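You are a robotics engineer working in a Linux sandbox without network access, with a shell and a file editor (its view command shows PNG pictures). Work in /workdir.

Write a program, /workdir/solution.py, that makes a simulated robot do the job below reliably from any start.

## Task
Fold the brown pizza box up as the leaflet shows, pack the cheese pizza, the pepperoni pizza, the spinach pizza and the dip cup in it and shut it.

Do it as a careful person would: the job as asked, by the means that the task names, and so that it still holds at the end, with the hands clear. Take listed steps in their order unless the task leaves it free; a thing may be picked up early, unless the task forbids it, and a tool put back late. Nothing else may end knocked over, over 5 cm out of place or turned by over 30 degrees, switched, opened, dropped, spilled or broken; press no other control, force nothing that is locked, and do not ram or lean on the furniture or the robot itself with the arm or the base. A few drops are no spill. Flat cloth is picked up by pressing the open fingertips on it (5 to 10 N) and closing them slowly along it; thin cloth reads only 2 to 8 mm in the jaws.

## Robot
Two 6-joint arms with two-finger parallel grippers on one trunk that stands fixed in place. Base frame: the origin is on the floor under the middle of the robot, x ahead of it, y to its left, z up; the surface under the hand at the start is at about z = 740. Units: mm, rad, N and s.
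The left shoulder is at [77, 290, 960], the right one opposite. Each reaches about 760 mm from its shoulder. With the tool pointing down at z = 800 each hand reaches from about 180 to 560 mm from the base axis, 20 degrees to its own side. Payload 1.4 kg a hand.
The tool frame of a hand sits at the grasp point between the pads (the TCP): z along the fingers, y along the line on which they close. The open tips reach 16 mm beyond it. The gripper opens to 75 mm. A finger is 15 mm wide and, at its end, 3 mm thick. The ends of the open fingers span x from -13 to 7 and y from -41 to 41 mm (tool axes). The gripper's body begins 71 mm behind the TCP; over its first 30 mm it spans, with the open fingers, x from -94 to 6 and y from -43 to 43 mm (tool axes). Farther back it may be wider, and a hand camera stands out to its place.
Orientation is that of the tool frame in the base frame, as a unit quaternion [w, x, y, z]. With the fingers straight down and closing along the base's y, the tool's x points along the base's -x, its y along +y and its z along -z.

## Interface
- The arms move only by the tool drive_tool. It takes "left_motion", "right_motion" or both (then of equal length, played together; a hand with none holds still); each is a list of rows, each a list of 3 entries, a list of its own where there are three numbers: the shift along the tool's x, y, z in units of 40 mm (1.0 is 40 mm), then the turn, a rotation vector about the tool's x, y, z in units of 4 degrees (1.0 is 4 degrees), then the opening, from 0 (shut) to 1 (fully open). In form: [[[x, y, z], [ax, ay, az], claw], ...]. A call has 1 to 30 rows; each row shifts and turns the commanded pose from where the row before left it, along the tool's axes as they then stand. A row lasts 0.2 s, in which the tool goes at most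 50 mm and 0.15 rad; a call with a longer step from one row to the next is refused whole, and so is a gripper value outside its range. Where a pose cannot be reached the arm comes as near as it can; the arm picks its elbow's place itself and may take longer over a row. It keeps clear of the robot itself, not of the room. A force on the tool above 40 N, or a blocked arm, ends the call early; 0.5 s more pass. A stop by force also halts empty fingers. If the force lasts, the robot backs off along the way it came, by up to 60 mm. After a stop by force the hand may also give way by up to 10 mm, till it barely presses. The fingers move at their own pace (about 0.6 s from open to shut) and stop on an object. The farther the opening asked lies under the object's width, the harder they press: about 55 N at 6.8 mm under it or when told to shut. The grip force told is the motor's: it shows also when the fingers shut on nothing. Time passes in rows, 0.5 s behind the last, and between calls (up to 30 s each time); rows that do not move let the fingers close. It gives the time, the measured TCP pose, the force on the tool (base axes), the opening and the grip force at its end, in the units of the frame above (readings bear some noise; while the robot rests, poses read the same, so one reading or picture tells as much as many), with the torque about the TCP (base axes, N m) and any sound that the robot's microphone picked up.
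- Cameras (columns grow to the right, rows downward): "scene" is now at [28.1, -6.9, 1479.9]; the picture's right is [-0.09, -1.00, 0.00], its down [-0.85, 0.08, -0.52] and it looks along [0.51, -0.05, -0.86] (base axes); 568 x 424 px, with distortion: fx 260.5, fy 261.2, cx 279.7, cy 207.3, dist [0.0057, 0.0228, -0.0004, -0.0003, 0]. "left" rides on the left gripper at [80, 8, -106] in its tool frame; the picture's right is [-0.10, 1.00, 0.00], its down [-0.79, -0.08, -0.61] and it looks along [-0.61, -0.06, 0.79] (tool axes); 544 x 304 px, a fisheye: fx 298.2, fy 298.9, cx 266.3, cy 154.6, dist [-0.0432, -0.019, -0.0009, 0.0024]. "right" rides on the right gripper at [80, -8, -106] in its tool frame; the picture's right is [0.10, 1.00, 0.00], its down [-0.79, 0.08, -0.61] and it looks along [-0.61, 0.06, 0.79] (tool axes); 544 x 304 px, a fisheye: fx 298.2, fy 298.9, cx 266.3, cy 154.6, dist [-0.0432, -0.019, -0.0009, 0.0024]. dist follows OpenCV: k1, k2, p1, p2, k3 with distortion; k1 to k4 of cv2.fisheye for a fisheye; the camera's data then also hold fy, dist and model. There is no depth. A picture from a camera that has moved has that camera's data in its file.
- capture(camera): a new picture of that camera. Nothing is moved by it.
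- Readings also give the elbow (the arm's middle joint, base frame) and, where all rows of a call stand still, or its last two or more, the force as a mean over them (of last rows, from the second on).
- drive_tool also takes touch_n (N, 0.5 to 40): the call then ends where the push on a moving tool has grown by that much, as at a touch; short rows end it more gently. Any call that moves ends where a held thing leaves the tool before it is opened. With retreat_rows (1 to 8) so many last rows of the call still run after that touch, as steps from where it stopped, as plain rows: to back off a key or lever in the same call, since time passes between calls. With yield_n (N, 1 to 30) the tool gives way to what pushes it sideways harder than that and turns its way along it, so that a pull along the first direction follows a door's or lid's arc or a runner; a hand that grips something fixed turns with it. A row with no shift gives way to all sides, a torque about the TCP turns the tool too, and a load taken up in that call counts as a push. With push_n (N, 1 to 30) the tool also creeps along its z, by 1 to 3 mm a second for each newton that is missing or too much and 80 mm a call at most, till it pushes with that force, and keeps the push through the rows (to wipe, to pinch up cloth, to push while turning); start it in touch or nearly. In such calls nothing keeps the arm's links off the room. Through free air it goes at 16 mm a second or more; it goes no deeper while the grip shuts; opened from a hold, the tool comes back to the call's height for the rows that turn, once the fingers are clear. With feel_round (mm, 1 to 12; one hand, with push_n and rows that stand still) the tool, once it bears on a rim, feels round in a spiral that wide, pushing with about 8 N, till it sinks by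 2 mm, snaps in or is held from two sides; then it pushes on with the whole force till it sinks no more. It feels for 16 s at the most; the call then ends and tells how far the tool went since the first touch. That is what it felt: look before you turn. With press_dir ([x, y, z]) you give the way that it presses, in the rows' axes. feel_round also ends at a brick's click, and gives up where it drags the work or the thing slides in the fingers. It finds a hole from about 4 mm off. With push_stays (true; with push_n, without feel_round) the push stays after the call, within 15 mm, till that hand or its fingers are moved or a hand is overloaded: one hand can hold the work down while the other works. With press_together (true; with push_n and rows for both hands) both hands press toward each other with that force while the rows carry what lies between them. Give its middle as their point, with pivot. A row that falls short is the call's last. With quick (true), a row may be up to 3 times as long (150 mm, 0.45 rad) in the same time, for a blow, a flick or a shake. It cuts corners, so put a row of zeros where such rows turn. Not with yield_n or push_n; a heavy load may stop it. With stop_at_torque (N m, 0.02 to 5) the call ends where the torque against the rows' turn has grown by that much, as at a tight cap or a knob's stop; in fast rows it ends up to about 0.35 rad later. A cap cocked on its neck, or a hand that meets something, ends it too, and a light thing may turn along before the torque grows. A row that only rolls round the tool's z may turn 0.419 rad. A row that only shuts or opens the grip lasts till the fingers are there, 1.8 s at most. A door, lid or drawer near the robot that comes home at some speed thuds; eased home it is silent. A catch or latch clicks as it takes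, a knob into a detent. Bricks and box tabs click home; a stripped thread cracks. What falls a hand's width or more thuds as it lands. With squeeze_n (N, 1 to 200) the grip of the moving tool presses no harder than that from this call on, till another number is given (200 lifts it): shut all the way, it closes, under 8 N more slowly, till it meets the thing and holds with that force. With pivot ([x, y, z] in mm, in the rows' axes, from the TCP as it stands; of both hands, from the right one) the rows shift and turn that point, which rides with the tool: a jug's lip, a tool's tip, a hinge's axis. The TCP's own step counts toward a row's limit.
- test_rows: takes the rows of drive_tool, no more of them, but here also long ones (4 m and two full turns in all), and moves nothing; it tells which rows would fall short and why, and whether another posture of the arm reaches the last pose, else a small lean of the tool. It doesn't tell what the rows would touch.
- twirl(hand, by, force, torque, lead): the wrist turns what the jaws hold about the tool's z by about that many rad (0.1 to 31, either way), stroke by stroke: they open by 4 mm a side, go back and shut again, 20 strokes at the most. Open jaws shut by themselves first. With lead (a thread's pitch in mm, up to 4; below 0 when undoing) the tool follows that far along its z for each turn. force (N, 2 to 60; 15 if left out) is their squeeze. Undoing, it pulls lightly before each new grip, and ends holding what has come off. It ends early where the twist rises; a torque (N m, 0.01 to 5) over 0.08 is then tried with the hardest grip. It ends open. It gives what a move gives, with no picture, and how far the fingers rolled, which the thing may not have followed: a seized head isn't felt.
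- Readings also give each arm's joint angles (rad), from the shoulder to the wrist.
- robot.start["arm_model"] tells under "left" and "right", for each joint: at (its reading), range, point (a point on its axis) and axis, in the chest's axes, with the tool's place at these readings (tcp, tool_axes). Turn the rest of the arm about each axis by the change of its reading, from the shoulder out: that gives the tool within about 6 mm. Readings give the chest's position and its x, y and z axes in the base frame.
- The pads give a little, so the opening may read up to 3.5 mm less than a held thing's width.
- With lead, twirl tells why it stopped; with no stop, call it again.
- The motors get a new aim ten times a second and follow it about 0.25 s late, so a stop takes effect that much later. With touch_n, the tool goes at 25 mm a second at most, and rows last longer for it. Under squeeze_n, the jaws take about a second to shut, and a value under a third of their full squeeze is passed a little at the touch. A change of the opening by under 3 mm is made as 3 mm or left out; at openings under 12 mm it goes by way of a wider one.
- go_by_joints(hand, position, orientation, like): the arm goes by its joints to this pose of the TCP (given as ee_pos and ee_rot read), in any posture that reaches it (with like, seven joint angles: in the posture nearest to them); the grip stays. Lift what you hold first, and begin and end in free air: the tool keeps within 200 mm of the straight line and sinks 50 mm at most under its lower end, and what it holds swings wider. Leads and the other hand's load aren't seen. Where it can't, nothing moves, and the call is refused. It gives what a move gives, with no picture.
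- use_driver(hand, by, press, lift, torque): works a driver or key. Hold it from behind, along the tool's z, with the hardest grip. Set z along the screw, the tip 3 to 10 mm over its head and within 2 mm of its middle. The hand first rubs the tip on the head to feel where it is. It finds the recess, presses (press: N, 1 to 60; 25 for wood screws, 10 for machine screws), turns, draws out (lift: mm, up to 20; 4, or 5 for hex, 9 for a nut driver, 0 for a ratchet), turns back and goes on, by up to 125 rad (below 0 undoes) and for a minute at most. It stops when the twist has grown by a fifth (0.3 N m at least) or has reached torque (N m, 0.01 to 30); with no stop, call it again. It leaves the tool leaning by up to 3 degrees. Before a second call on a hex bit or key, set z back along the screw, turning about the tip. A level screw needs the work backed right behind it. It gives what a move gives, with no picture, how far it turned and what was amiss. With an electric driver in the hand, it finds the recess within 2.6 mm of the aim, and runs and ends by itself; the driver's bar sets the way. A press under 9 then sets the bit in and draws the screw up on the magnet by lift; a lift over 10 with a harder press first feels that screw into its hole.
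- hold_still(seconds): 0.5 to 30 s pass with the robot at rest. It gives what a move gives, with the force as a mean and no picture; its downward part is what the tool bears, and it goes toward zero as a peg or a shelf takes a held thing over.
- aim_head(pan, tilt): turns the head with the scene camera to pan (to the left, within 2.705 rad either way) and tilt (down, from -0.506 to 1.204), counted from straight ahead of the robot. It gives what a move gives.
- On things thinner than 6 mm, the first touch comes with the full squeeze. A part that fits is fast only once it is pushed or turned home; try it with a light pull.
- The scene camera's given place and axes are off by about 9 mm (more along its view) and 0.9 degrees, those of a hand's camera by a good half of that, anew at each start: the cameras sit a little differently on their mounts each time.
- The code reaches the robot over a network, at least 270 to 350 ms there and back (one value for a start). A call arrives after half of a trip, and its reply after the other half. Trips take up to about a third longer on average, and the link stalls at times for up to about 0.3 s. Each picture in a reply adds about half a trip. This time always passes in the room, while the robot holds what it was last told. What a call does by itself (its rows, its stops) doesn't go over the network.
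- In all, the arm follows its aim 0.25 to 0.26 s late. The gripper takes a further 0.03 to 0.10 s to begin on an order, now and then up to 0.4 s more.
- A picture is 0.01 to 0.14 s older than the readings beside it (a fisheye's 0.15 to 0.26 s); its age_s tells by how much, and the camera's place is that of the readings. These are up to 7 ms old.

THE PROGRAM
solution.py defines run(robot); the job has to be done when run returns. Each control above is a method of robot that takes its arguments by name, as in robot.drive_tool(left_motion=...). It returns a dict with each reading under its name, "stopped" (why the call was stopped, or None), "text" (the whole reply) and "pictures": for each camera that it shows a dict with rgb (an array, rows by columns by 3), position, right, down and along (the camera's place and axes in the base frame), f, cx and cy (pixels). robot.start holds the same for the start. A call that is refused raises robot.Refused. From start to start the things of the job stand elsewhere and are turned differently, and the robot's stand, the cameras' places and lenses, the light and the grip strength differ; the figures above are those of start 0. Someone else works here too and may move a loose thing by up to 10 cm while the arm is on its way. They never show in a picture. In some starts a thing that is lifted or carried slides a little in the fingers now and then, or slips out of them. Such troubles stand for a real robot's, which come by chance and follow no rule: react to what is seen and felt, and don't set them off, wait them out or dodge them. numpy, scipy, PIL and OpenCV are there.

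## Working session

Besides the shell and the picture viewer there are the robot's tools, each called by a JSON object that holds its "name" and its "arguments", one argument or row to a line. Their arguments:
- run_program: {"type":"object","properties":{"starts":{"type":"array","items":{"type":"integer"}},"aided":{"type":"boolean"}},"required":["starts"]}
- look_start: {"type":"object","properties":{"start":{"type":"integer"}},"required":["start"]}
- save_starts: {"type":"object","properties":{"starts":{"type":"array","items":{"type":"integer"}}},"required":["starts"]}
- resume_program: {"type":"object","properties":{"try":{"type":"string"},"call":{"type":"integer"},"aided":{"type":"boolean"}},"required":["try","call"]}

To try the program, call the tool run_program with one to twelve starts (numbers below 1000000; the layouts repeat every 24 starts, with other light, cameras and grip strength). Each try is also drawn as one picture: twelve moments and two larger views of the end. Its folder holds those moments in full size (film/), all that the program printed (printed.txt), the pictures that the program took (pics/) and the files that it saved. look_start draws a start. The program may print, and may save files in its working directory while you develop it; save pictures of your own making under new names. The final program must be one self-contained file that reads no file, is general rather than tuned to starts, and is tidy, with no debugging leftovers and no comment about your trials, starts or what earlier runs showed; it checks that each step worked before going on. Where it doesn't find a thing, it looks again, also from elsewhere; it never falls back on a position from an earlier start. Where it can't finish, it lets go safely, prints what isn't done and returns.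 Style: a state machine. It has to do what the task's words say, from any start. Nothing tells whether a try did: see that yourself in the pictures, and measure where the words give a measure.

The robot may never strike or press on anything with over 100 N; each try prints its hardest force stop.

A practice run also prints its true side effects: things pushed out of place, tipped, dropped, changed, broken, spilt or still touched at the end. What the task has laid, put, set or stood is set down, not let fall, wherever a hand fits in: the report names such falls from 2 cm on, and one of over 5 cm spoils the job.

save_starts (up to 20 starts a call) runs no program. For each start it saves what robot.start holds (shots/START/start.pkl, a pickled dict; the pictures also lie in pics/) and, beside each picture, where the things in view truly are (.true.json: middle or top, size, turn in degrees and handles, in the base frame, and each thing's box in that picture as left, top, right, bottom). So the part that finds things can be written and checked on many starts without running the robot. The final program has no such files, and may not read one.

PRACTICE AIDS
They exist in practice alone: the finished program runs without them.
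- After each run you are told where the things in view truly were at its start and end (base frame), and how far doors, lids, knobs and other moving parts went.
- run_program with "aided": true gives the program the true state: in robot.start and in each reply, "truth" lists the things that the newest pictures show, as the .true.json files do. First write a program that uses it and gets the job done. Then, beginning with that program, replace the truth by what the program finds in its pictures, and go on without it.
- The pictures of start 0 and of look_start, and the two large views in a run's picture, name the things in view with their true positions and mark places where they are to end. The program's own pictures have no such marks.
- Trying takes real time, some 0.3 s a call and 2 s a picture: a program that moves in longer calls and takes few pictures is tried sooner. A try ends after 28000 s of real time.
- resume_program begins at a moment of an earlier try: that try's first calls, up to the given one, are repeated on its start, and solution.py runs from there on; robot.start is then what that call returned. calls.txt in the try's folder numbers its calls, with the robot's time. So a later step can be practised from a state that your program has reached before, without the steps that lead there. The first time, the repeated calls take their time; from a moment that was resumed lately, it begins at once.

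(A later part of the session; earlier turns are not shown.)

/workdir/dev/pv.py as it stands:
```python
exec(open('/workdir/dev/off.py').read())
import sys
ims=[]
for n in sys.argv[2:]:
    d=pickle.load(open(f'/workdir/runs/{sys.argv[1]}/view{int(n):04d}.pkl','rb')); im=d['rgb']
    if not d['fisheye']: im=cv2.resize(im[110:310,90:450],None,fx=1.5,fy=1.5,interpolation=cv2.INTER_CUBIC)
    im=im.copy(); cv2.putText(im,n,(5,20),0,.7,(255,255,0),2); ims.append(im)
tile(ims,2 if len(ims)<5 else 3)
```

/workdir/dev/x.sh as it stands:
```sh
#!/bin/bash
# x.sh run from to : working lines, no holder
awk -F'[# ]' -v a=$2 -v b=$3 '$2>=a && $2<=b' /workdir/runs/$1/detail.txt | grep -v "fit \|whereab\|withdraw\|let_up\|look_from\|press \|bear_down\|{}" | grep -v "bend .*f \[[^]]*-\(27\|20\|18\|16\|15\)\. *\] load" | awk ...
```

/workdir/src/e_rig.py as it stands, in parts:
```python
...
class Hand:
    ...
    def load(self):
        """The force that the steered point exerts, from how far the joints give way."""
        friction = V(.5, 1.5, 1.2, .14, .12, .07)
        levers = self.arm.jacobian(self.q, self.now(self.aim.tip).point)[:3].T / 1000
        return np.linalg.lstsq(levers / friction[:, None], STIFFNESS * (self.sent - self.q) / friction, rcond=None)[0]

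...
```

```bash
cd /workdir; W=170 dev/x.sh 091_start1220 563 700 | grep -v "^#[0-9]* place" | head -70; ls runs/091_start1220/view06[3-7]*
```

```text
#563 got 66/65
#563 {flap: 65}
#563 == pack t=1743
#563 transfer cheese pizza 1.7 left 0 [-41 -37 14] [-0.3 -1 0] [-0.7 0.7 0]
#566 disc cheese pizza 1.0 8.6
#566 seen cheese pizza [571.1 292.7 752] moved 13.471511971951996 [578 297 751.5]
#566 transfer cheese pizza 2.2 left 0 [-41 -37 14] [0 -1 0] [-0.7 0.7 0]
#569 disc cheese pizza 1.0 8.5
#569 seen cheese pizza [572 294.8 752] moved 2.321986918280799 [578 297 751.5]
#572 drift 0.9668969 (np.int64(10), np.int64(9))
#573 take l [179.4 -211.6 50] off [-1 2.1 7.1] f [0 0 0] load [0.2 0 -4.8] F [-0.9 0.5 1.7]
#574 settle l [179.4 -211.6 25] off [-0.4 1.5 7.3] f [0 0 0] load [0.4 0.3 -5.6] F [-4.8 -0.1 2.3]
#575 settle l [179.6 -212.5 16] off [0.5 2.4 6.4] f [0 0 0] load [0.3 -0.3 -3.8] F [-0.2 0.3 2.1]
#576 take l [179.6 -212.5 16] off [1.6 2.3 5.5] f [0 0 0] load [0.3 -0.5 -2.8] F [-3.5 0.2 1.7]
#577 take l [179.6 -212.5 16] off [1.6 2.3 5.5] f [0 0 0] load [0.3 -0.5 -2.8] F [-3.3 -0.2 1.9]
#577 width 49.2
#578 take l [179.6 -212.5 16] off [1.3 2.4 5.5] f [0 0 0] load [0.4 -0.5 -3] F [-5.4 0.5 1.5]
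#578 width 45.2
#579 transfer l [179.6 -212.5 36] off [-1.1 2.6 -0.8] f [0 0 0] load [0.4 -1.4 3.2] F [-0.1 0.4 -3.2]
#583 settle l [-41 -37 18] off [-0.2 2.6 4.9] f [0 0 0] load [0.5 -1.8 -13.2] F [-0.5 0.2 1.9]
#584 settle l [-40.9 -38.5 9.1] off [-1.6 3.2 6.2] f [0 0 0] load [0.8 -2.6 -16.9] F [0.2 -0.1 7.7]
#585 set_down l [-40.9 -38.5 9.1] off [-1.2 2.6 3.8] f [0 0 0] load [0.7 -1.8 -10.9] F [-1.7 0.3 3]
#586 set_down l [-40.9 -38.5 64.1] off [-0.9 2.3 -0] f [0 0 0] load [0.8 -0.9 -2.6] F [0.8 0.5 -2]
#588 == pack t=1802
#588 transfer pepperoni pizza 3.0 right 22 [41 41 14] [-0.9 0.2 -0.4] [-0.8 0.5 -0.4]
#591 disc pepperoni pizza 1.0 10.3
#591 seen pepperoni pizza [592.7 -425.8 752] moved 4.253478773938406 [604 -421 751.5]
#594 drift 0.94168216 (np.int64(10), np.int64(8))
#595 take r [186.5 507.7 48.2] off [-3.7 0.5 0.2] f [0 0 0] load [0.2 -0.4 -0.9] F [-8.2 -2.5 1.5]
#596 settle r [195.6 509.9 25] off [-4 1.3 -0.1] f [0 0 0] load [0.7 -0.5 -0.9] F [-7.4 -1 1.3]
#597 settle r [198 509.1 21.1] off [-3.3 2.1 0.4] f [0 0 0] load [0.5 -0.8 -1] F [-9.5 -2.1 1.3]
#598 take r [198 509.1 21.1] off [-2.7 1.6 0.6] f [0 0 0] load [0.7 -0.5 -1.3] F [1.2 0.6 2.4]
#599 take r [198 509.1 21.1] off [-2.6 2.5 0.4] f [0 0 0] load [0.7 -0.8 -1] F [-7.4 -2.4 1.5]
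#600 take r [198 509.1 21.1] off [-2.5 2.5 0.4] f [0 0 0] load [0.7 -0.8 -1] F [-6.7 -1.2 1.8]
#600 width 44.9
#607 == pack t=1839
#607 transfer pepperoni pizza 3.0 right 22 [41 41 14] [-0.9 0.2 -0.4] [-0.8 0.5 -0.4]
#610 disc pepperoni pizza 1.0 9.6
#610 seen pepperoni pizza [593.3 -428.5 752] moved 4.823398746996775 [604 -423 751.5]
#613 drift 0.94177616 (np.int64(11), np.int64(7))
#614 take r [188.1 511.3 48.2] off [-2.2 0.7 1.6] f [0 0 0] load [1.2 -0.1 -2.9] F [-8.5 -2 0.4]
#615 settle r [197.2 513.5 25] off [-2.3 0.4 1.2] f [0 0 0] load [0.9 -0.1 -2.3] F [-9.2 -2.3 0.9]
#616 settle r [198.6 513.3 19.8] off [-2.4 0.1 1.3] f [0 0 0] load [0.9 0 -2.5] F [-9.6 -1.9 2.2]
#617 take r [198.6 513.3 19.8] off [2.4 1.2 2.2] f [0 0 0] load [0.4 -0.1 -2.1] F [1.3 0 2]
#618 take r [198.6 513.3 19.8] off [2.4 1.2 2.2] f [0 0 0] load [0.4 -0.1 -2.1] F [1.2 1 0.8]
#618 width 47.9
#619 take r [198.6 513.3 19.8] off [2 1.5 1.9] f [0 0 0] load [0.2 -0.3 -1.7] F [-8.4 -1.2 1.1]
#619 width 46.1
#620 transfer r [198.6 513.3 39.8] off [-0.4 1.4 -3.1] f [0 0 0] load [-1.8 -1 4.5] F [3.8 0.1 -3.4]
#624 settle r [41 41 18] off [-3 1 2.7] f [0 0 0] load [1.4 -0.1 -3.8] F [-1.4 3.1 3.1]
#625 settle r [42.8 40.4 11.3] off [-4.2 2.9 6.2] f [0 0 0] load [2.2 -0.4 -8.4] F [-3.7 3.7 8.4]
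#626 set_down r [42.8 40.4 11.3] off [-3.8 2.8 7.7] f [0 0 0] load [2.5 -0.4 -9.9] F [-0.4 -1.2 -0.1]
#627 set_down r [42.8 40.4 66.3] off [-0.9 0.5 -3.5] f [0 0 0] load [-0.9 0.3 4.1] F [5.5 -6.7 -0.7]
#629 == pack t=1891
#629 transfer spinach pizza 4.3 left 30 [41 -37 14] [-0.9 0 -0.5] [-0.6 -0.7 -0.5]
#632 disc spinach pizza 0.85 8.0
#632 seen spinach pizza [661.9 324.5 752] moved 12.378767625864553 [674 325 751.5]
#635 drift 0.91778624 (np.int64(8), np.int64(13))
#636 take l [253.9 -244.7 46.7] off [-1.8 -0.2 2] f [0 0 0] load [2.4 -0.1 -3.8] F [-4.1 0.4 1.5]
#637 settle l [266.4 -244.9 25] off [2.9 -0.4 3.1] f [0 0 0] load [1.2 -0.1 -2.6] F [-9.9 0.8 1.4]
#638 settle l [264.7 -244.6 17.9] off [-1 0.1 0.4] f [0 0 0] load [2.1 -0.2 -2] F [3.1 0.2 1.8]
#639 take l [264.7 -244.6 17.9] off [0.4 -0.9 -0.2] f [0 0 0] load [0.1 0.2 0.2] F [-1.6 -0.3 0.5]
#640 take l [264.7 -244.6 17.9] off [0.4 -0.8 -0.2] f [0 0 0] load [0.1 0.2 0.1] F [-1.4 0 0.5]
#640 width 47.9
#641 take l [264.7 -244.6 17.9] off [0.7 0 -0.2] f [0 0 0] load [0.3 0 -0.1] F [0.3 -0.4 0]
#641 width 44.8
#642 transfer l [264.7 -244.6 37.9] off [0.9 -0.5 -4.8] f [0 0 0] load [-2.2 0.3 5.7] F [7.1 0.1 -2.3]
#650 == pack t=1936
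#650 transfer spinach pizza 7.0 left 36 [41 -37 14] [-0.8 0.3 -0.6] [-0.3 0.8 -0.6]
#653 disc spinach pizza 0.21 -2.4
runs/091_start1220/view0632.pkl
runs/091_start1220/view0635.pkl
runs/091_start1220/view0650.pkl
runs/091_start1220/view0653.pkl
runs/091_start1220/view0660.pkl
runs/091_start1220/view0663.pkl
runs/091_start1220/view0666.pkl
runs/091_start1220/view0673.pkl
runs/091_start1220/view0676.pkl
```

```bash
cd /workdir; python3 dev/pv.py 091_start1220 632 635 650 653 663 666; grep -h " width " runs/091_start*/detail.txt | awk '{printf "%s ", $3}' | fold -w 200; echo; python3 - <<'E'
import pickle
d=pickle.load(open('/workdir/runs/091_start1220/view0653.pkl','rb')); print(d.keys())
E
```

```text
49.7 49.7 49.3 49.3 49.3 49.3 43.9 43.9 48.1 48.1 48.3 48.3 48.3 48.3 44.4 44.4 48.4 48.4 49.5 45.6 48.4 48.4 44.5 44.5 48.1 48.1 50.5 46.6 49.2 44.2 49.3 45.4 45.4 44.2 49.1 45.4 48.1 48.1 48.1 48.1 
43.6 43.7 48.1 48.1 48.1 48.1 48.1 48.1 43.7 43.7 48.0 48.0 48.0 48.0 48.0 48.0 44.4 44.4 48.4 48.4 48.4 48.4 48.6 48.6 44.2 44.2 48.0 48.0 46.5 46.5 48.0 48.0 43.8 43.8 49.2 45.2 44.9 47.9 46.1 47.9 
44.8 50.5 49.5 49.5 45.8 48.2 48.5 44.5 44.5 49.4 45.2 47.9 47.9 48.3 48.3 44.5 44.5 
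dict_keys(['p', 'R', 'depends', 'noise', 'doubt', 'box', 'true', 'fresh', 'pose', 'rgb', 'f', 'c', 'dist', 'fisheye'])
```

View /tmp/m.png

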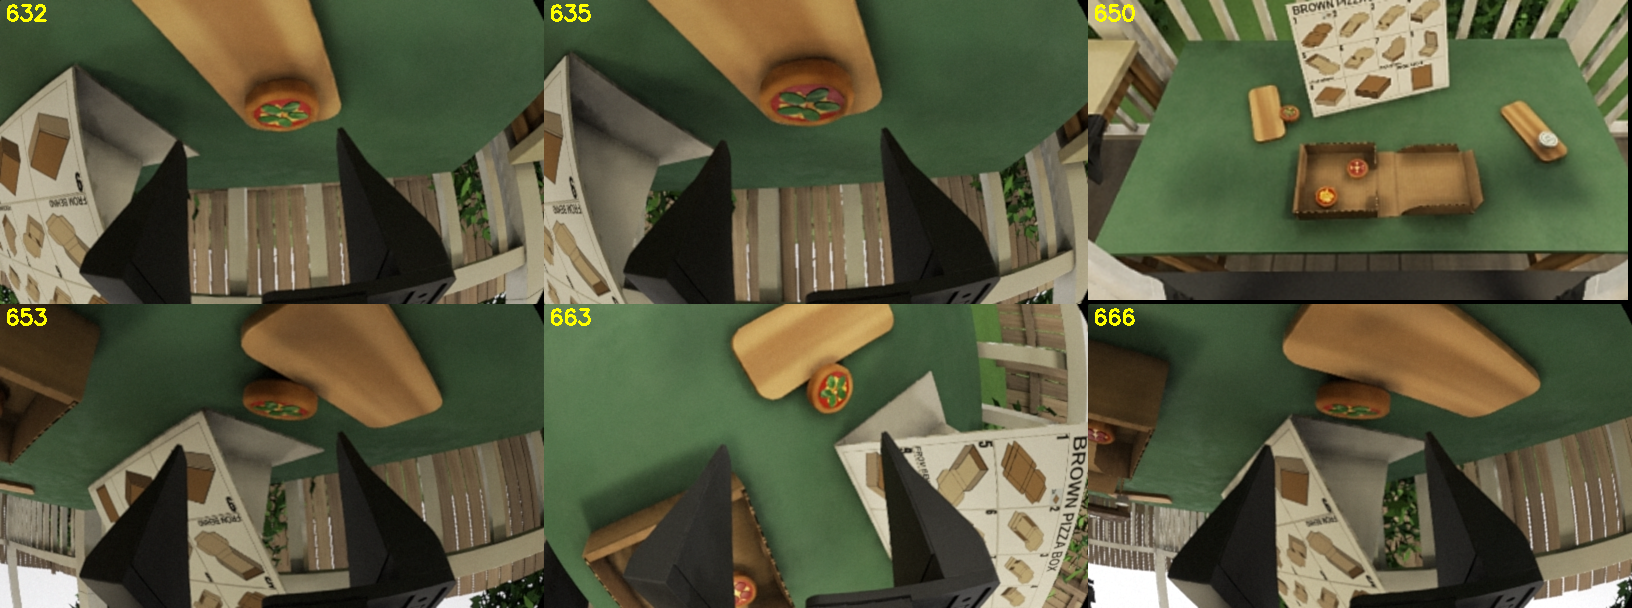

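```bash
cd /workdir; sed -n '/^class Plan/,$p' src/d_vision.py; grep -h "left the tool\|slipped out" runs/08[5-9]*/printed.txt runs/09*/printed.txt | cut -c1-120; awk -F'[# ]' '$2>=760 && $2<=790' runs/091_start1206/detail.txt | grep -v withdraw | cut -c1-150
```

```text
class Plan:
    """The table from above, as a picture shows it."""
    CELL = 4.
    CORNER = V(100, -860)
    GRID = np.stack(np.meshgrid(np.arange(100, 1000, CELL), np.arange(-860, 860, CELL), [TABLE], indexing='ij'), -1)[:, :, 0]

    def __init__(self, view):
        self.view = view
        uv = view.project(self.GRID)
        self.rgb = sample(view.rgb, uv).astype(np.float32) + 6
        red, green, blue = np.moveaxis(np.log(self.rgb), -1, 0)
        self.green = is_green(np.log(self.rgb))
        self.card = (red - green > .06) & (red - blue > .3)
        self.bare = self.green | (red - green < .08) & (green < view.table_colour[1] - .1)

    def cells(self, points):
        """Row and column of points, with fractions."""
        return (points[..., :2] - self.CORNER) / self.CELL

    def shadow(self, box):
        """The cells that the box covers in the picture."""
        mask = np.zeros(self.green.shape, np.uint8)
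        for (R, origin), (*_, corners) in zip(box.frames, PANELS.values()):
            ground = self.view.on_level(origin + corners @ R[:, :2].T, TABLE)
            cv2.fillPoly(mask, [(self.cells(ground)[:, ::-1] * 8).round().astype(np.int32)], 1, shift=3)
        return mask

    def search(self, boxes, span):
        """Of these boxes, each shifted by up to span, the one that best fits the card on the table, and its score before it."""
        evidence = (self.card.astype(np.float32) - self.green) * (self.GRID[..., 0] > self.table_edge())
        n, best = int(span / self.CELL), (-np.inf, None)
        for box in boxes:
            inside = self.shadow(box)
            pattern = (inside - 1.5 * (cv2.dilate(inside, np.ones((9, 9))) - inside)).astype(np.float32)
            x, y, w, h = cv2.boundingRect((pattern != 0).astype(np.uint8))
            score = cv2.matchTemplate(np.pad(evidence, n)[y:y + h + 2 * n, x:x + w + 2 * n], pattern[y:y + h, x:x + w], cv2.TM_CCORR)
            shift = (V(*np.unravel_index(score.argmax(), score.shape)) - n) * self.CELL
            best = max(best, (score.max(), box.moved(*(box.centre[:2] + shift), box.yaw)), key=lambda pair: pair[0])
        return best

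    def table_edge(self):
        """The x of the table top's near edge."""
        bright = self.rgb[..., 1] > .7 * np.percentile(self.rgb[..., 1][self.green], 30)
        top = cv2.morphologyEx((self.green & bright).astype(np.uint8), cv2.MORPH_OPEN, np.ones((3, 9)))[:, abs(self.GRID[0, :, 1]) < 520]
        return self.CORNER[0] + (np.percentile(top.argmax(0)[top.any(0)], 30) - .5) * self.CELL

    def things(self, box, edge, size):
        """The cells of whatever else than the box is on the table and at least so many cells wide."""
        x, y = self.GRID[..., 0], self.GRID[..., 1]
        things = ~self.bare & (cv2.dilate(self.shadow(box), np.ones((5, 5))) == 0) & (x > edge + 12) & (abs(y) < 700)
        return cv2.morphologyEx(things.astype(np.uint8), cv2.MORPH_OPEN, np.ones((size, size)))

    def leaflet(self, box):
        """For each column, the least x of the leaflet's foot there and close by."""
        cells = cv2.dilate(self.things(box, 540, 31), np.ones((17, 17))) & self.things(box, 540, 4)
        cells = cv2.dilate(cells, np.ones((1, 17)))
        return np.where(cells.any(0), self.GRID[cells.argmax(0), 0, 0], 1000)

    def room(self, box, edge):
        """For each cell, the distance to the nearest thing on the table other than the box."""
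        return cv2.distanceTransform(1 - self.things(box, edge, 7), cv2.DIST_L2, 5) * self.CELL

    def boards(self, box, edge, feet):
        """Points all over what is on the table near these places."""
        cells = self.GRID[::3, ::3][self.things(box, edge, 9)[::3, ::3] > 0]
        return cells[cdist(cells, feet).min(1) < 80] if len(feet) else cells[:0]

    def board_under(self, box, edge, foot):
        """Points of the top of the board on which a thing stands, well inside its rim."""
        things = self.things(box, edge, 9)
        _, parts = cv2.connectedComponents(things)
        inside = (parts == parts[tuple(self.cells(foot).round().astype(int))]) & (cv2.erode(things, np.ones((11, 11))) > 0)
        return self.view.on_level(self.GRID[inside], TABLE + BOARD)
[475 pack] pack: a move ended early: stopped in row 9 (left hand): the held thing left the tool; the commanded pose is n
[434 shift] [455 pack] pack: a move ended early: stopped in row 5 (left hand): the held thing left the tool; the command
[543 shift] [563 pack] pack: a move ended early: stopped in row 16 (left hand): the held thing left the tool; the comman
[607 pack] [629 pack] pack: a move ended early: stopped in row 10 (left hand): the held thing left the tool; the command
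#760 let_up r aim [   0.  -120.6   90. ] off [ 0.1 -0.9 -2.4] f [0. 0. 0.] load [-1.  -0.5  4.9] F [ 0.9  0.1 -3.7] w 67.8 
#763 whereabouts [  56. -128.] 30.0 176.5
#763 fit scene 0.23 [ 482.3 -257.9   30.9] err [  47.3 -120.9   29.9]
#765 whereabouts [0. 0.] 0.0 76.5
#765 fit scene 0.23 [ 482.3 -257.9   30.9] err [  47.3 -120.9   29.9]
#768 whereabouts [-4.  0.] 0.0 223.0
#768 fit scene 0.25 [ 478.3 -257.9   30.9] err [  43.3 -120.9   29.9]
#776 whereabouts [-48. 128.] -30.0 375.0
#776 fit scene 1.00 [ 429.9 -133.4    0.5] err [-5.1  3.6 -0.5]
#776 place [428. -84. 740.] 0 42 326.0 712.0 {'dip ': [471.0, -170.0, 743.0], 'chee': [388.0, -93.0, 743.0], 'pepp': [389.0, -171.0, 743.0], 'spin': [
#778 look_from r aim [-58.2 -78.2  96. ] off [-2.3 -1.6 -2.6] f [0. 0. 0.] load [0.1 0.2 1.6] F [ 0.1  0.2 -0.7] w 74.8 
#780 fit hand 0.90 [ 425.5 -136.7    0.4] err [-9.5  0.3 -0.6]
#782 look_from r aim [-76.2  36.2  81.4] off [-2.9 -0.1 -2. ] f [0. 0. 0.] load [ 1.6 -0.1 -0.3] F [ 3.1  2.5 -1.3] w 74.8 
#784 fit hand 0.63 [ 430.2 -136.6    0.3] err [-4.8  0.4 -0.7]
#784 got 85/87 95/93 115/86
#784  TRUE [ 435. -137.    1.] 0 {}
#784 == press_lid t=2305
#786 press_lid r aim [ -0.  -69.4  50. ] off [-5.3 -0.9 -1.2] f [ 0.  0. -4.] load [ 0.5 -0.  -2.8] F [ 1.  -0.4  0.3] w 66.8 
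#787 press TRUE [ 435. -137.    1.] 0 {}
#789 let_up r aim [ -0.  -69.4  80. ] off [-0.9 -0.2 -2.6] f [0. 0. 0.] load [-0.6 -0.8  4.2] F [ 0.6 -0.7 -2.5] w 66.8 
```

```bash
cd /workdir; wc -l src/*; cat dev/b.sh; cat dev/hook.py
```

```text
    68 src/a_geometry.py
   109 src/b_arm.py
   138 src/c_box.py
   279 src/d_vision.py
    97 src/d_wares.py
   388 src/e_rig.py
   477 src/f_hands.py
   197 src/f_pack.py
   383 src/g_job.py
  2136 total
#!/bin/bash
# b.sh [stop-before-state] [run-dir:call[:first-state] ...]
cd /workdir; cat src/[a-z]_*.py dev/hook.py ${EXP:+dev/$EXP.py} > solution.py
python3 - "$@" >> solution.py <<'P'
import sys,base64,glob,os,zlib,re
print('MOST =',os.environ.get('MOST',999)); print('PEEK =',os.environ.get('PEEK',0)); print('CHEAT =',os.environ.get('CHEAT',0)); print('EXTRA =',os.environ.get('EXTRA',0))
a=sys.argv[1:] or ['']
print(f'LAST = {a[0]!r}; RESUMES = {{}}')
for r in a[1:]:
    run,n,first=(r.split(':')+[''])[:3]
    t=float(re.search(rf'^{n} ([\d.]+) s',open(f'/workdir/runs/{run}/calls.txt').read(),re.M)[1])
    print(f'RESUMES[{t}] = ({int(n)}, {base64.b64encode(zlib.compress(open(f"/workdir/runs/{run}/ck{int(n):04d}.pkl","rb").read()))!r}, {first!r})')
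P
python3 -c "compile(open('/workdir/solution.py').read(),'s','exec')"


# ---- development only
import pickle, base64, sys, traceback
np.set_printoptions(precision=1, suppress=True, linewidth=200)
TRUE = {}
def true_name(n, side):
    n = n[16:].replace('lid wing', 'wing').replace('lid flap', 'flap')
    for a, b in (('left ', 'near '), ('right ', 'far '))  if side > 0 else (('left ', 'far '), ('right ', 'near ')):
        if n.startswith(a): return b + n[len(a):]
    return n
class Spy:
    def __init__(s, robot, n): s.r = robot; s.start = robot.start; s.n = n; s.Refused = robot.Refused; s.last = robot.start; s.take(robot.start); s.log = open('detail.txt', 'a')
    def take(s, r):
        for t in r.get('truth', []): TRUE[t['name']] = dict(t, call=s.n)
    def __getattr__(s, name):
        def call(**kw):
            r = getattr(s.r, name)(**kw); s.n += 1; s.take(r); s.last = r; s.clock = r.get('clock', getattr(s, '_c', 0)); s._c = s.clock
            for l in r.get('text', '').split('\n'):
                if 'leant' in l or l.startswith('heard'): print(f'#{s.n}', l)
            return r
        if name.startswith('_'): raise AttributeError(name)
        return call
def true_angles(job, fresh=True):
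    return {true_name(n, job.rig.box.lid_side): t['now'] for n, t in TRUE.items() if 'now' in t and (not fresh or t['call'] == job.rig.robot.n)}
def true_pose(job):
    t = TRUE['brown pizza box']; return V(*t['centre'][:2], t['yaw'] if job.rig.box.lid_side > 0 else t['yaw'] % 360 - 180)
JOB = None
def log(*a): print(f'#{JOB.rig.robot.n}', *a, file=JOB.rig.robot.log, flush=True)
def say(*a):
    log(*a)
    if a[0] not in QUIET: print(*a)
QUIET = ('stroke', 'over', 'press', 'beside', 'tuck', 'down', 'rub', 'free', 'seen', 'goes on after', 'whereabouts', 'place', 'team', 'disc', 'disc green', 'slope', 'width', 'transfer', 'moved px', 'drift', 'upright', '')
def tell(hand, tag=''):
    b = JOB.rig.box; now = hand.now(hand.aim.tip)
    say(tag, hand.name[0], 'tip', (now.point - b.centre) @ b.axes, 'off', (now.point - hand.aim.point) @ b.axes, 'load', hand.load() @ b.axes, 'F', hand.force, 'w', hand.width)
def show(tag=''):
    if not TRUE: return
    new = {k: round(v) for k, v in true_angles(JOB).items() if abs(v - SHOWN.get(k, 0)) > 1.5}; SHOWN.update(new)
    say(tag, 'TRUE', true_pose(JOB), TRUE['brown pizza box']['tilt'], new)
SHOWN = {}
def peek(hand, tag, level=1):
    if TRUE and PEEK > level: JOB.rig.view(hand); show(tag)
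def truly(thing): return V(*TRUE[thing.name]['centre']) - Z * thing.height / 2 if thing.name in TRUE else ''
def vdump(v): return dict(p=v.p, R=v.R, rgb=v.rgb, f=v.f, c=v.c, dist=v.dist, fisheye=v.fisheye, share=v.share)
def measured(job, free, views):
    rig = job.rig; since = rig.robot.n - 9; got = dict(rig.box.angles); guesses = [rig.box]
    if not TRUE: say('got', *(round(got[n]) for n in free))
    truth = lambda: {true_name(n, rig.box.lid_side): t['now'] for n, t in TRUE.items() if 'now' in t and t['call'] >= since}
    T = truth()
    if TRUE: say('got', *(f'{round(got[n])}/{round(T.get(n, -99))}' for n in free)); show('')
    pickle.dump(dict(views=[vdump(v) for v in views], free=free, creases=job.fold.creases, outcomes=rig.outcomes, true=T, stale=true_angles(job, False), got=got, edge=rig.table_edge, leaflet=rig.leaflet,
                     box=(*rig.box.centre[:2], rig.box.yaw, rig.box.lid_side, got), seen=(*guesses[0].centre[:2], guesses[0].yaw, guesses[0].lid_side, guesses[0].angles)), open(f'insp{rig.robot.n:04d}.pkl', 'wb'))
    if CHEAT: rig.box = rig.box.folded({n: a for n, a in T.items() if n in free})
_view = Rig.view
def view_hook(self, hand=None):
    v = _view(self, hand)
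    if JOB.rig.box is not None:
        pickle.dump(dict(p=v.p, R=v.R, depends=v.depends, noise=v.noise, doubt=self.doubt, box=dict(centre=self.box.centre, yaw=self.box.yaw, lid_side=self.box.lid_side, angles=self.box.angles), true=true_angles(JOB, False) if TRUE else None, fresh=true_angles(JOB) if TRUE else None,
                         pose=true_pose(JOB) if TRUE else None, rgb=v.rgb, f=v.f, c=v.c, dist=v.dist, fisheye=v.fisheye), open(f'view{self.robot.n:04d}.pkl', 'wb'))
    return v
Rig.view = view_hook
_fit = Rig.fit
def fit_hook(self, view, *a, **k):
    ok = _fit(self, view, *a, **k); b = self.box
    log('fit', 'hand' if view.fisheye else 'scene', f'{view.share:.2f}', V(*b.centre[:2], b.yaw), 'err', V(*b.centre[:2], b.yaw) - true_pose(JOB) if 'brown pizza box' in TRUE else '')
    return ok
Rig.fit = fit_hook
_follow = Rig.follow
def follow_hook(self, plans, *a, **k):
    try: _follow(self, plans, *a, **k)
    finally:
        who = sys._getframe(1); who = who.f_back if who.f_code.co_name in ('move', 'work') else who
        for hand in plans:
            b = self.box; now = hand.now(hand.aim.tip)
            print(f'#{self.robot.n}', who.f_code.co_name, hand.name[0], 'aim', (hand.aim.point - b.centre) @ b.axes, 'off', (now.point - hand.aim.point) @ b.axes, 'f', hand.aim.force @ b.axes, 'load', hand.load() @ b.axes, 'F', hand.force @ b.axes, 'w', hand.width, self.robot.last.get('heard', ''), *[l for l in self.robot.last['text'].split('\n') if 'leant' in l], file=self.robot.log, flush=True)
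Rig.follow = follow_hook
def thing_named(n): return next(t for t in THINGS if t.name == n)
class Pk(pickle.Pickler):
    def reducer_override(s, o):
        if isinstance(o, View): return object.__new__, (View,), dict(f=o.f, c=o.c, dist=o.dist, fisheye=o.fisheye, rgb=o.rgb[..., :0].copy(), hidden=o.hidden.astype(np.uint8))
        return (thing_named, (o.name,)) if isinstance(o, Thing) else NotImplemented
    def persistent_id(s, o): return ('cls', 'thing_named') if o is thing_named else 'robot' if isinstance(o, Spy) else ('cls', o.__name__) if isinstance(o, type) and globals().get(o.__name__) is o and o.__name__ != 'Rotation' else None
def run(robot):
    global JOB
    import io
    if RESUMES and robot.start['clock'] > 1:
        RESUME = RESUMES[min(RESUMES, key=lambda t: abs(t - robot.start['clock']))]; FIRST = RESUME[2]
        class Un(pickle.Unpickler):
            def persistent_load(s, k): return spy if k == 'robot' else globals()[k[1]]
        spy = Spy(robot, RESUME[0]); JOB, state, old = Un(io.BytesIO(__import__('zlib').decompress(base64.b64decode(RESUME[1])))).load(); TRUE.update({k: v for k, v in old.items() if k not in TRUE}); state = FIRST or state; JOB.__dict__.setdefault('pulls', []); [JOB.rig.__dict__.setdefault(*kv) for kv in dict(failures=0, chance=np.random.default_rng(0)).items()]
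    else:
        spy = Spy(robot, 0); JOB = Job(spy); state = 'survey'
    count = 0
    while state and state != LAST and (count := count + 1) <= MOST:
        try: state = JOB.step(state)
        except Exception: traceback.print_exc(limit=-3, file=sys.stdout); return
        if state not in ('inspect', 'choose'): Pk(open(f'ck{spy.n:04d}.pkl', 'wb')).dump((JOB, state, TRUE)); log(f'== {state if state != "make_fold" else JOB.fold.plan[5:]} t={spy.clock:.0f}'); print(f'[{spy.n} {state if state != "make_fold" else JOB.fold.plan[5:]}]', end=' ')
```

```bash
cd /workdir; cat src/g_job*
```

```text
# ---------------------------------------------------------------- the job

FRONT = ('front wall', 'wall top', 'inner wall')
LID = ('back wall', 'lid')
ENDS_OF_BOX = ('far ', 'near ')
LOCKED = 245            # the least sum of the front's creases with the tabs in their slots
LOCKED_FRONT = {**dict(zip(FRONT, (90, 85, 95))), **{end + name: 90 for end in ENDS_OF_BOX for name in ('side', 'front ear')}}
SET = .65               # the share of a bend, beyond its first 11 degrees, that stays


@dataclass(frozen=True)
class Fold:
    """A step of the leaflet."""
    plan: str               # the method that plans it
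    creases: tuple
    least: float            # what they add up to when it is done
    rest: float = 0.        # where a single crease should come to rest
    most: float = 0.        # how far it may be bent for that
    before: str = 'base'    # the panel that bars this step once it is up


BACK_EARS = [Fold('plan_ear', (end + 'back ear',), 85, 92, 165, 'back wall') for end in ENDS_OF_BOX]
FOLDS = (*(Fold('plan_side', (end + 'side',), 83, 89, 160, end + 'front ear') for end in ENDS_OF_BOX),
         *(Fold('plan_ear', (end + 'front ear',), 78, 93, 165, 'front wall') for end in ENDS_OF_BOX),
         *(Fold('plan_ear', (end + 'side',), 80, 93, 165, 'front wall') for end in ENDS_OF_BOX),
         Fold('plan_front', FRONT, 80), Fold('plan_tuck', FRONT, LOCKED), *BACK_EARS,
         *(Fold('plan_wing', (end + 'wing',), 87, 92, 168, 'back wall') for end in ENDS_OF_BOX),
         Fold('plan_flap', ('flap',), 48, 53, 125, 'back wall'))
LID_UP = Fold('plan_lid', LID, 30)


class Job:
    """The state machine: each state is a method that gives the name of the next. Every step that touches the box is followed
    by 'inspect', which measures what it did, and by 'choose', which repeats it or goes on."""
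    MOST_TRIES, MOST_TROUBLES = 8, 30

    def __init__(self, robot):
        self.rig = Packer(robot)
        self.tries, self.troubles, self.calibrated = Counter(), 0, False
        self.fold, self.farther, self.places, self.pulls = None, Counter(), [], []
        self.place, self.thing, self.packed, self.undone = None, None, {}, 'the box is not folded'

    def step(self, state):
        try:
            return getattr(self, state)()
        except (Trouble, self.rig.robot.Refused) as trouble:
            print(f'{state}: {trouble}')
            self.troubles += 1
            self.rig.withdraw()
            return 'give_up' if self.troubles > self.MOST_TROUBLES else 'inspect' if self.calibrated else 'survey'

    def give_up(self):
        self.rig.withdraw()
        print('Not finished:', self.undone)

    # Looking

    def overview(self, guesses, span):
        """Clears the view and finds the box, in one of these states, with the scene camera; if need be from other sides."""
        rig = self.rig
        for hand in rig.hands:
            rig.park(hand)
        for pan in (None, .3, -.3):
            if pan is not None:
                rig.note(rig.robot.aim_head(pan=pan, tilt=1.))
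            view = rig.view()
            found = rig.whereabouts(view, guesses, span)
            if found:
                rig.box = found
                rig.unsettle(span / 13, 3)
            placed = [guess.moved(*rig.box.centre[:2], rig.box.yaw) for guess in guesses if guess.lid_side == rig.box.lid_side]
            free = list(rig.outcomes[-1])
            rig.box = fold_to_fit([view], placed, free, (20, 10, 5)) if free else placed[0]
            seen = rig.fit(view, skip=free)
            if pan is not None:
                rig.note(rig.robot.aim_head(pan=0., tilt=1.))
            if seen:
                return view
        raise Trouble('the box is not found')

    def survey(self):
        rig = self.rig
        rig.box = None
        rig.forget()
        rig.note(rig.robot.aim_head(pan=0., tilt=1.))
        for hand in rig.hands:
            rig.park(hand, afresh=True)
        view = self.overview([Box(450, -84 * side, 0, side) for side in (1, -1)], 400)
        plan = Plan(view)
        rig.table_edge, rig.leaflet = plan.table_edge(), plan.leaflet(rig.box)
        return 'calibrate'

    def calibrate(self):
        rig = self.rig
        before = rig.view()
        for hand in rig.hands:
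            rig.calibrate(hand)
            rig.park(hand)
        after = rig.view()
        before.p, before.R = after.p, after.R
        for view in (before, after):
            view.register(rig.box, np.diag(np.repeat([20., 1], 3) ** 2))
        say('moved px', norm(before.project(rig.box.rim[0]) - after.project(rig.box.rim[0])).max())
        if norm(before.project(rig.box.rim[0]) - after.project(rig.box.rim[0])).max() > 1.5:
            raise Trouble('the blank has been moved')
        self.calibrated = True
        return 'inspect'

    def inspect(self):
        """Finds the box and the things, and measures the creases that the last step has worked on, and any back ear that it has knocked."""
        rig = self.rig
        view = self.overview([rig.box.folded(outcome) for outcome in rig.outcomes], 130)
        self.note_table(view)
        free = list(rig.outcomes[-1])
        if free:
            views = [view]
            for _ in range(2):
                hand, aim = rig.vantage(self.fold.creases, views[1:])
                views.append(rig.look_from(hand, aim))
                rig.park(hand)
                rig.fit(views[-1], skip=free, earlier=views[:-1])
                rig.box = fold_to_fit(views, [rig.box.folded(outcome) for outcome in rig.outcomes], free)
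            measured(self, free, views)
            short = self.fold.rest - rig.box.folds(self.fold.creases)
            if 0 < short < .6 * self.fold.rest:
                self.farther[self.fold] += min(short / SET, 15)
            if rig.box.folds(FRONT) > LOCKED - 60 * (rig.clicks > 1):
                rig.box = rig.box.folded(LOCKED_FRONT)
        rig.outcomes = [{}]
        for fold in BACK_EARS:
            if fold.creases[0] not in free and rig.box.folds(LID) < 20 and rig.box.folds(fold.creases) > 60 and view.shows_undone(rig.box, *fold.creases):
                self.fold = fold
                rig.expect(fold.creases, [45], [8])
                return 'inspect'
        return 'choose'

    def note_table(self, view):
        """Notes where the things and their boards are, and the best place for the box."""
        rig, plan = self.rig, Plan(view)
        rig.table_edge, rig.leaflet = plan.table_edge(), plan.leaflet(rig.box)
        laid = {thing: foot for thing, foot in rig.feet.items() if rig.box.holds(foot)}
        rig.feet = {**laid, **rig.things_in(view)}
        if self.thing in rig.feet and rig.box.holds(rig.feet[self.thing]):
            self.note_packed(laid.get(self.thing, rig.feet[self.thing]))
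        rig.feet = {**{thing: foot for thing, foot in rig.feet.items() if not rig.box.holds(foot)},
                    **{thing: rig.box.at(*spot) for thing, spot in self.packed.items()}}
        rig.boards = plan.boards(rig.box, rig.table_edge, [foot for foot in rig.feet.values() if not rig.box.holds(foot)])
        self.note_places(plan)

    def note_places(self, plan):
        """Ranks the places to which the box can be slid: square to the robot, within easy reach, clear of the other things.
        Flat panels are best taken up well on the table or well over its edge."""
        rig, box, room = self.rig, self.rig.box, plan.room(self.rig.box, self.rig.table_edge)
        creased = box.angles['flap'] > 40
        least = max(rig.table_edge + 102, 395) if creased else 395
        goals = np.array([(*box.centre[:2], box.yaw)] + [(least + x, y, 0) for x in range(-40, 31, 5) for y in range(-204, 205, 6)])
        outline = np.unique(((box.rim[0] - box.centre) @ box.axes * [.1, .1 * box.lid_side, 0]).round(), axis=0) * 10

        def placed(points, poses):
            return points @ rot(Z, poses[:, 2]).transpose(0, 2, 1) + poses[:, None] * [1, 1, 0]

        gaps = [sample(room, plan.cells(placed(outline, goals[0] + (goals - goals[0]) * share))[..., ::-1]).min(1) for share in (.33, .67, 1)]
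        x, y, yaw = goals.T
        costs = abs(x - least) + abs(y + 84 * box.lid_side) / 2 + 5 * abs(yaw) + 4 * np.maximum(45 - gaps[-1], 0) + 20 * np.maximum(10 - np.min(gaps, 0), 0)
        if creased:
            costs += 3 * np.maximum(least - x, 0) * (least > 395)
        else:
            far_side = placed(np.array([(91, y * box.lid_side, 0) for y in range(-150, 330, 30)]), goals)
            costs += 4 * np.maximum(130 - rig.before_leaflet(far_side).min(1), 0)
        for name, edge in (('near side', V(-140, 0, 0)), ('near wing', V(-127.7, 250 * box.lid_side, 0))):
            costs += 8 * np.maximum(22 - abs(placed(edge[None], goals)[:, 0, 0] - rig.table_edge - 6.5), 0) * (box.angles[name] < 15)
        order = 1 + costs[1:].argsort()
        self.places = [box.moved(*goals[i]) for i in order if costs[i] < costs[order[0]] + 250]
        self.place = self.places[0] if costs[0] > costs[order[0]] + (35 if box.angles['far side'] < 40 else 55) else None
        say('place', self.places[0].centre, round(costs[order[0]]), round(costs[0]), rig.table_edge, rig.leaflet.min(), {t.name[:4]: f.round().tolist() for t, f in rig.feet.items()})

    def note_packed(self, foot):
        """Counts the thing in hand as packed if that place, where it has been seen, is in the box."""
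        if self.rig.box.holds(foot):
            self.packed[self.thing] = (foot - self.rig.box.centre) @ self.rig.box.axes
            self.thing = None

    def is_due(self, fold):
        """Whether a fold has still to be made. A little less will do where it has been made more than once."""
        box, allowance = self.rig.box, 2 * np.clip(self.tries['make_fold', fold] - 1, 0, 2)
        return box.folds(fold.creases) < fold.least - allowance and box.angles[fold.before] < 30

    def choose(self):
        """Picks the first step that is not done yet."""
        rig, box = self.rig, self.rig.box
        folds = [fold for fold in FOLDS if self.is_due(fold)]
        loose = [thing for thing in THINGS if thing not in self.packed]
        self.fold = folds[0] if folds else LID_UP
        if folds:
            unseated = box.folds(FRONT) > LOCKED and rig.clicks < 2 and self.tries['seat', FRONT] < 2
            state, what = ('seat', FRONT) if unseated else ('make_fold', self.fold)
            self.undone = f'the {self.fold.creases[0]} is not folded, {len(loose)} things are not packed and the box is not shut'
        elif loose:
            state, self.thing, what = 'pack', loose[0], loose[0]
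            self.undone = f'not packed: {", ".join(thing.name for thing in loose)}; the box is not shut'
        elif self.pulls and self.tries['put_board_back', len(self.pulls)] < 2:
            state, what = 'put_board_back', len(self.pulls)
        elif box.folds(LID) < 175.5 or not self.tries['press_lid', LID_UP]:
            ajar = box.folds(LID) > 168 and self.tries['press_lid', LID_UP] < 2 * max(self.tries['shut', LID_UP], 1)
            state = 'make_fold' if box.folds(LID) < LID_UP.least else 'press_lid' if ajar else 'shut'
            what, self.undone = LID_UP, 'the box is not shut'
        else:
            return 'finish'
        if self.place and box.folds(LID) < 10 and self.tries['shift', what] < 3 and not self.tries['make_room', what]:
            state = 'shift'
        rig.failures = self.tries[state, what]
        self.tries[state, what] += 1
        return state if self.tries[state, what] <= self.MOST_TRIES else 'give_up'

    def finish(self):
        for hand in self.rig.hands:
            self.rig.park(hand)
        print('The box is folded, packed and shut.')

    # Folding

    def make_fold(self):
        try:
            plan = getattr(self, self.fold.plan)()
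        except NoRoom:
            return 'make_room'
        self.rig.bend(*plan, more=self.farther[self.fold] / 10)
        return 'inspect'

    def make_room(self):
        """Finds the best place for the box at which the hands can make the fold."""
        rig, box, tried = self.rig, self.rig.box, [self.rig.box]
        self.tries['make_room', self.fold] += 1
        for place in self.places:
            if len(tried) < 20 and min(norm(place.centre - other.centre) for other in tried) > 17:
                tried.append(place)
                rig.box = box.moved(*place.centre[:2], 0)
                try:
                    getattr(self, self.fold.plan)()
                    self.place = rig.box
                    return 'shift'
                except NoRoom:
                    continue
                finally:
                    rig.box, rig.outcomes = box, [{}]
        return 'give_up'

    def shift(self):
        floor = [(0, 2)] if self.packed else [(x, y) for x in range(-70, 71, 20) for y in (-70, -40, -10)]
        self.rig.drag(self.place, [floor, [(x, y) for x in range(-70, 71, 20) for y in (230, 260)]])
        return 'inspect'

    def seat(self):
        """Presses the inner wall right down, so that its tabs click home."""
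        rig = self.rig
        aims = [(hand, Aim(rig.box.at(0, -91, 52), plumb(way * rig.box.axes[:, 1]), .8)) for hand in rig.hands for way in (1, -1)]
        hand, aim = min(aims, key=lambda pair: rig.strain(pair[0], pair[1:]) + norm(pair[1].point - pair[0].arm.base) / 100)
        rig.press(hand, aim, 32)
        rig.let_up(hand)
        return 'inspect'

    # The plan for a fold is the working hand, its strokes, the other hand's stance and press, and the seconds to hold the bend.

    def overbend(self):
        return min(self.fold.rest / SET + 11 + self.farther[self.fold], self.fold.most)

    def plan_panel(self, edges, spots):
        """Takes a panel up at one of these points of its edge and bends it over, while the other hand presses on one of the spots.
        The edge of a flat panel has to lie well on the table or hang over."""
        rig, (name,), angle = self.rig, self.fold.creases, self.overbend()
        creases = [Crease(rig.box, name, V(*edge, 0)) for edge in edges]
        margins = [crease.at(0, crease.width)[0] - rig.table_edge for crease in creases]
        options = [(abs(lean) / 12, hand, crease.scoop(sign, lean, angle, margin < 0, (25, 29, 18)[rig.failures % 3]))
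                   for crease, margin in zip(creases, margins) if not -7 < margin < 20 or crease.rest > 15
                   for hand in rig.hands for lean in (0, -14, 14) for sign in (1, -1)]
        boxes = [rig.box.folded({name: a}) for a in (45, 90, angle)]
        return *rig.team(options, spots, boxes), 27, 12, lambda tip: creases[0].angle_of(tip) > max(angle - 3, 140) and name.endswith('wing')

    def plan_side(self):
        name, = self.fold.creases
        sign = PANELS[name][2][0]
        self.rig.expect([name.replace('side', part) for part in ('side', 'front ear', 'back ear')], (45, 0, 0), (86, -10, -10), (91, -28, -28))
        return self.plan_panel([(140 * sign, y) for y in range(-60, 61, 30)], [(x * sign, y) for x in range(-35, 26, 15) for y in range(-80, 81, 20)])

    def plan_wing(self):
        sign = PANELS[self.fold.creases[0]][2][0]
        self.rig.expect(self.fold.creases, [45], [96])
        return self.plan_panel([(127.7 * sign, y) for y in range(215, 291, 25)], [(x * sign, y) for x in range(-35, 26, 15) for y in range(170, 311, 20)])

    def plan_flap(self):
        self.rig.expect(self.fold.creases, [28], [60])
        return self.plan_panel([(x, 367) for x in (-30, 0, 30)], [(x, y) for x in range(-40, 41, 20) for y in range(195, 271, 15)])

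    def plan_ear(self):
        """Rolls an ear in. A side that leans out is drawn in by its front ear."""
        rig, name, angle = self.rig, self.fold.creases[0].replace('side', 'front ear'), self.overbend()
        toward = PANELS[name][2][1]
        crease = Crease(rig.box, name, V(138 * np.sign(PANELS[name][3][0, 0]), 127 * toward, 0))
        leans = [(hand, tilt, rot(np.cross(crease.foot - hand.arm.base, Z), tilt)) for hand in rig.hands for tilt in (0, 10, 20, 30)]
        options = [((tilt / 18) ** 2 + (first + 8) / 18, hand, crease.roll(sign, lean, first, angle, self.fold.rest, 22 * (toward < 0)))
                   for hand, tilt, lean in leans for sign in (1, -1) for first in (-8, 7, 22)]
        spots = [(x, y) for x in range(-40, 41, 20) for y in ((0, 20, 40, 60, 80) if toward < 0 else (-50, -30, 200, 230, 260, 290))]
        rig.expect([name, PANELS[name][0]][:1 + (toward < 0)], (45, 86), (88, 76), (88, 86))
        return *rig.team(options, spots, [rig.box.folded({name: a}) for a in (90, angle)], grip=.8), 16, 12

    def team_for_front(self, strokes, rows):
        rig = self.rig
        options = [(abs(lean) / 12 + abs(x) / 25, hand, strokes(Front(rig.box, x), sign, lean))
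                   for hand in rig.hands for x in (0, -15, 15) for lean in (0, -14, 14) for sign in (1, -1)]
        boxes = [rig.box.folded(dict(zip(FRONT, (90, a, a)))) for a in (30, 50)]
        return rig.team(options, [(x, y) for x in range(-40, 41, 20) for y in rows], boxes, grip=.8)

    def plan_front(self):
        self.rig.expect(FRONT, (22, 15, 0), (52, 47, 2))
        return *self.team_for_front(Front.scoop, range(-10, 61, 14)), 18, 10

    def plan_tuck(self):
        self.rig.clicks = 0
        self.rig.expect(FRONT, (55, 55, 35), (88, 75, 60), (90, 83, 96))
        return *self.team_for_front(Front.tuck, (60, 80, 120, 160)), 20, 1

    def plan_lid(self):
        rig = self.rig
        options = [(abs(lean) / 12, hand, Lid(rig.box).lift(sign, lean)) for hand in rig.hands for lean in (0, -14, 14, -26, 26) for sign in (1, -1)]
        boxes = [rig.box.folded(dict(zip(LID, angles))) for angles in ((45, 20), (90, 14))]
        rig.expect(LID, (8, 10), (30, 2), (30, 42), (40, 11))
        return *rig.team(options, [(x, y) for x in (-8, 0, 8) for y in (-12, -4, 4)], boxes), 15, 10

    # Packing and shutting

    def pack(self):
        rig = self.rig
        in_sight = self.thing in rig.feet and self.tries['pack', self.thing] % 3
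        foot = rig.feet[self.thing] if in_sight else rig.seek(self.thing)
        self.note_packed(foot)
        try:
            if self.thing:
                rig.transfer(self.thing, foot)
        except NoRoom:
            rig.feet[self.thing] = foot
            return 'pull_board'
        return 'inspect'

    def pull_board(self):
        rig, foot = self.rig, self.rig.feet[self.thing]
        for hand in rig.hands:
            rig.park(hand)
        self.pulls.append(rig.pull(foot, Plan(rig.view()).board_under(rig.box, rig.table_edge, foot)))
        return 'inspect'

    def put_board_back(self):
        self.rig.slide(*self.pulls[-1])
        self.pulls.pop()
        return 'inspect'

    def expect_lid(self):
        rest = min(self.rig.box.angles['flap'], 70)
        self.rig.expect((*LID, 'flap'), (90, 90, 88), (88, 76, rest), (50, 50, rest))

    def shut(self):
        self.expect_lid()
        self.rig.shut()
        return 'inspect'

    def press_lid(self):
        """Pushes the lid right down at its front."""
        rig = self.rig
        self.expect_lid()
        hand, top = rig.hands[::rig.box.lid_side][1], Lid(rig.box).guide(166, 50)
        rig.travel(hand, top.shifted(60 * Z))
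        rig.move(hand, top.shifted(8 * Z, force=-2 * Z), top.but(force=-4 * Z), speed=5, still=2)
        peek(hand, 'press', 0)
        rig.wait(10)
        rig.let_up(hand)
        return 'inspect'


def run(robot):
    job, state = Job(robot), 'survey'
    while state:
        state = job.step(state)
```

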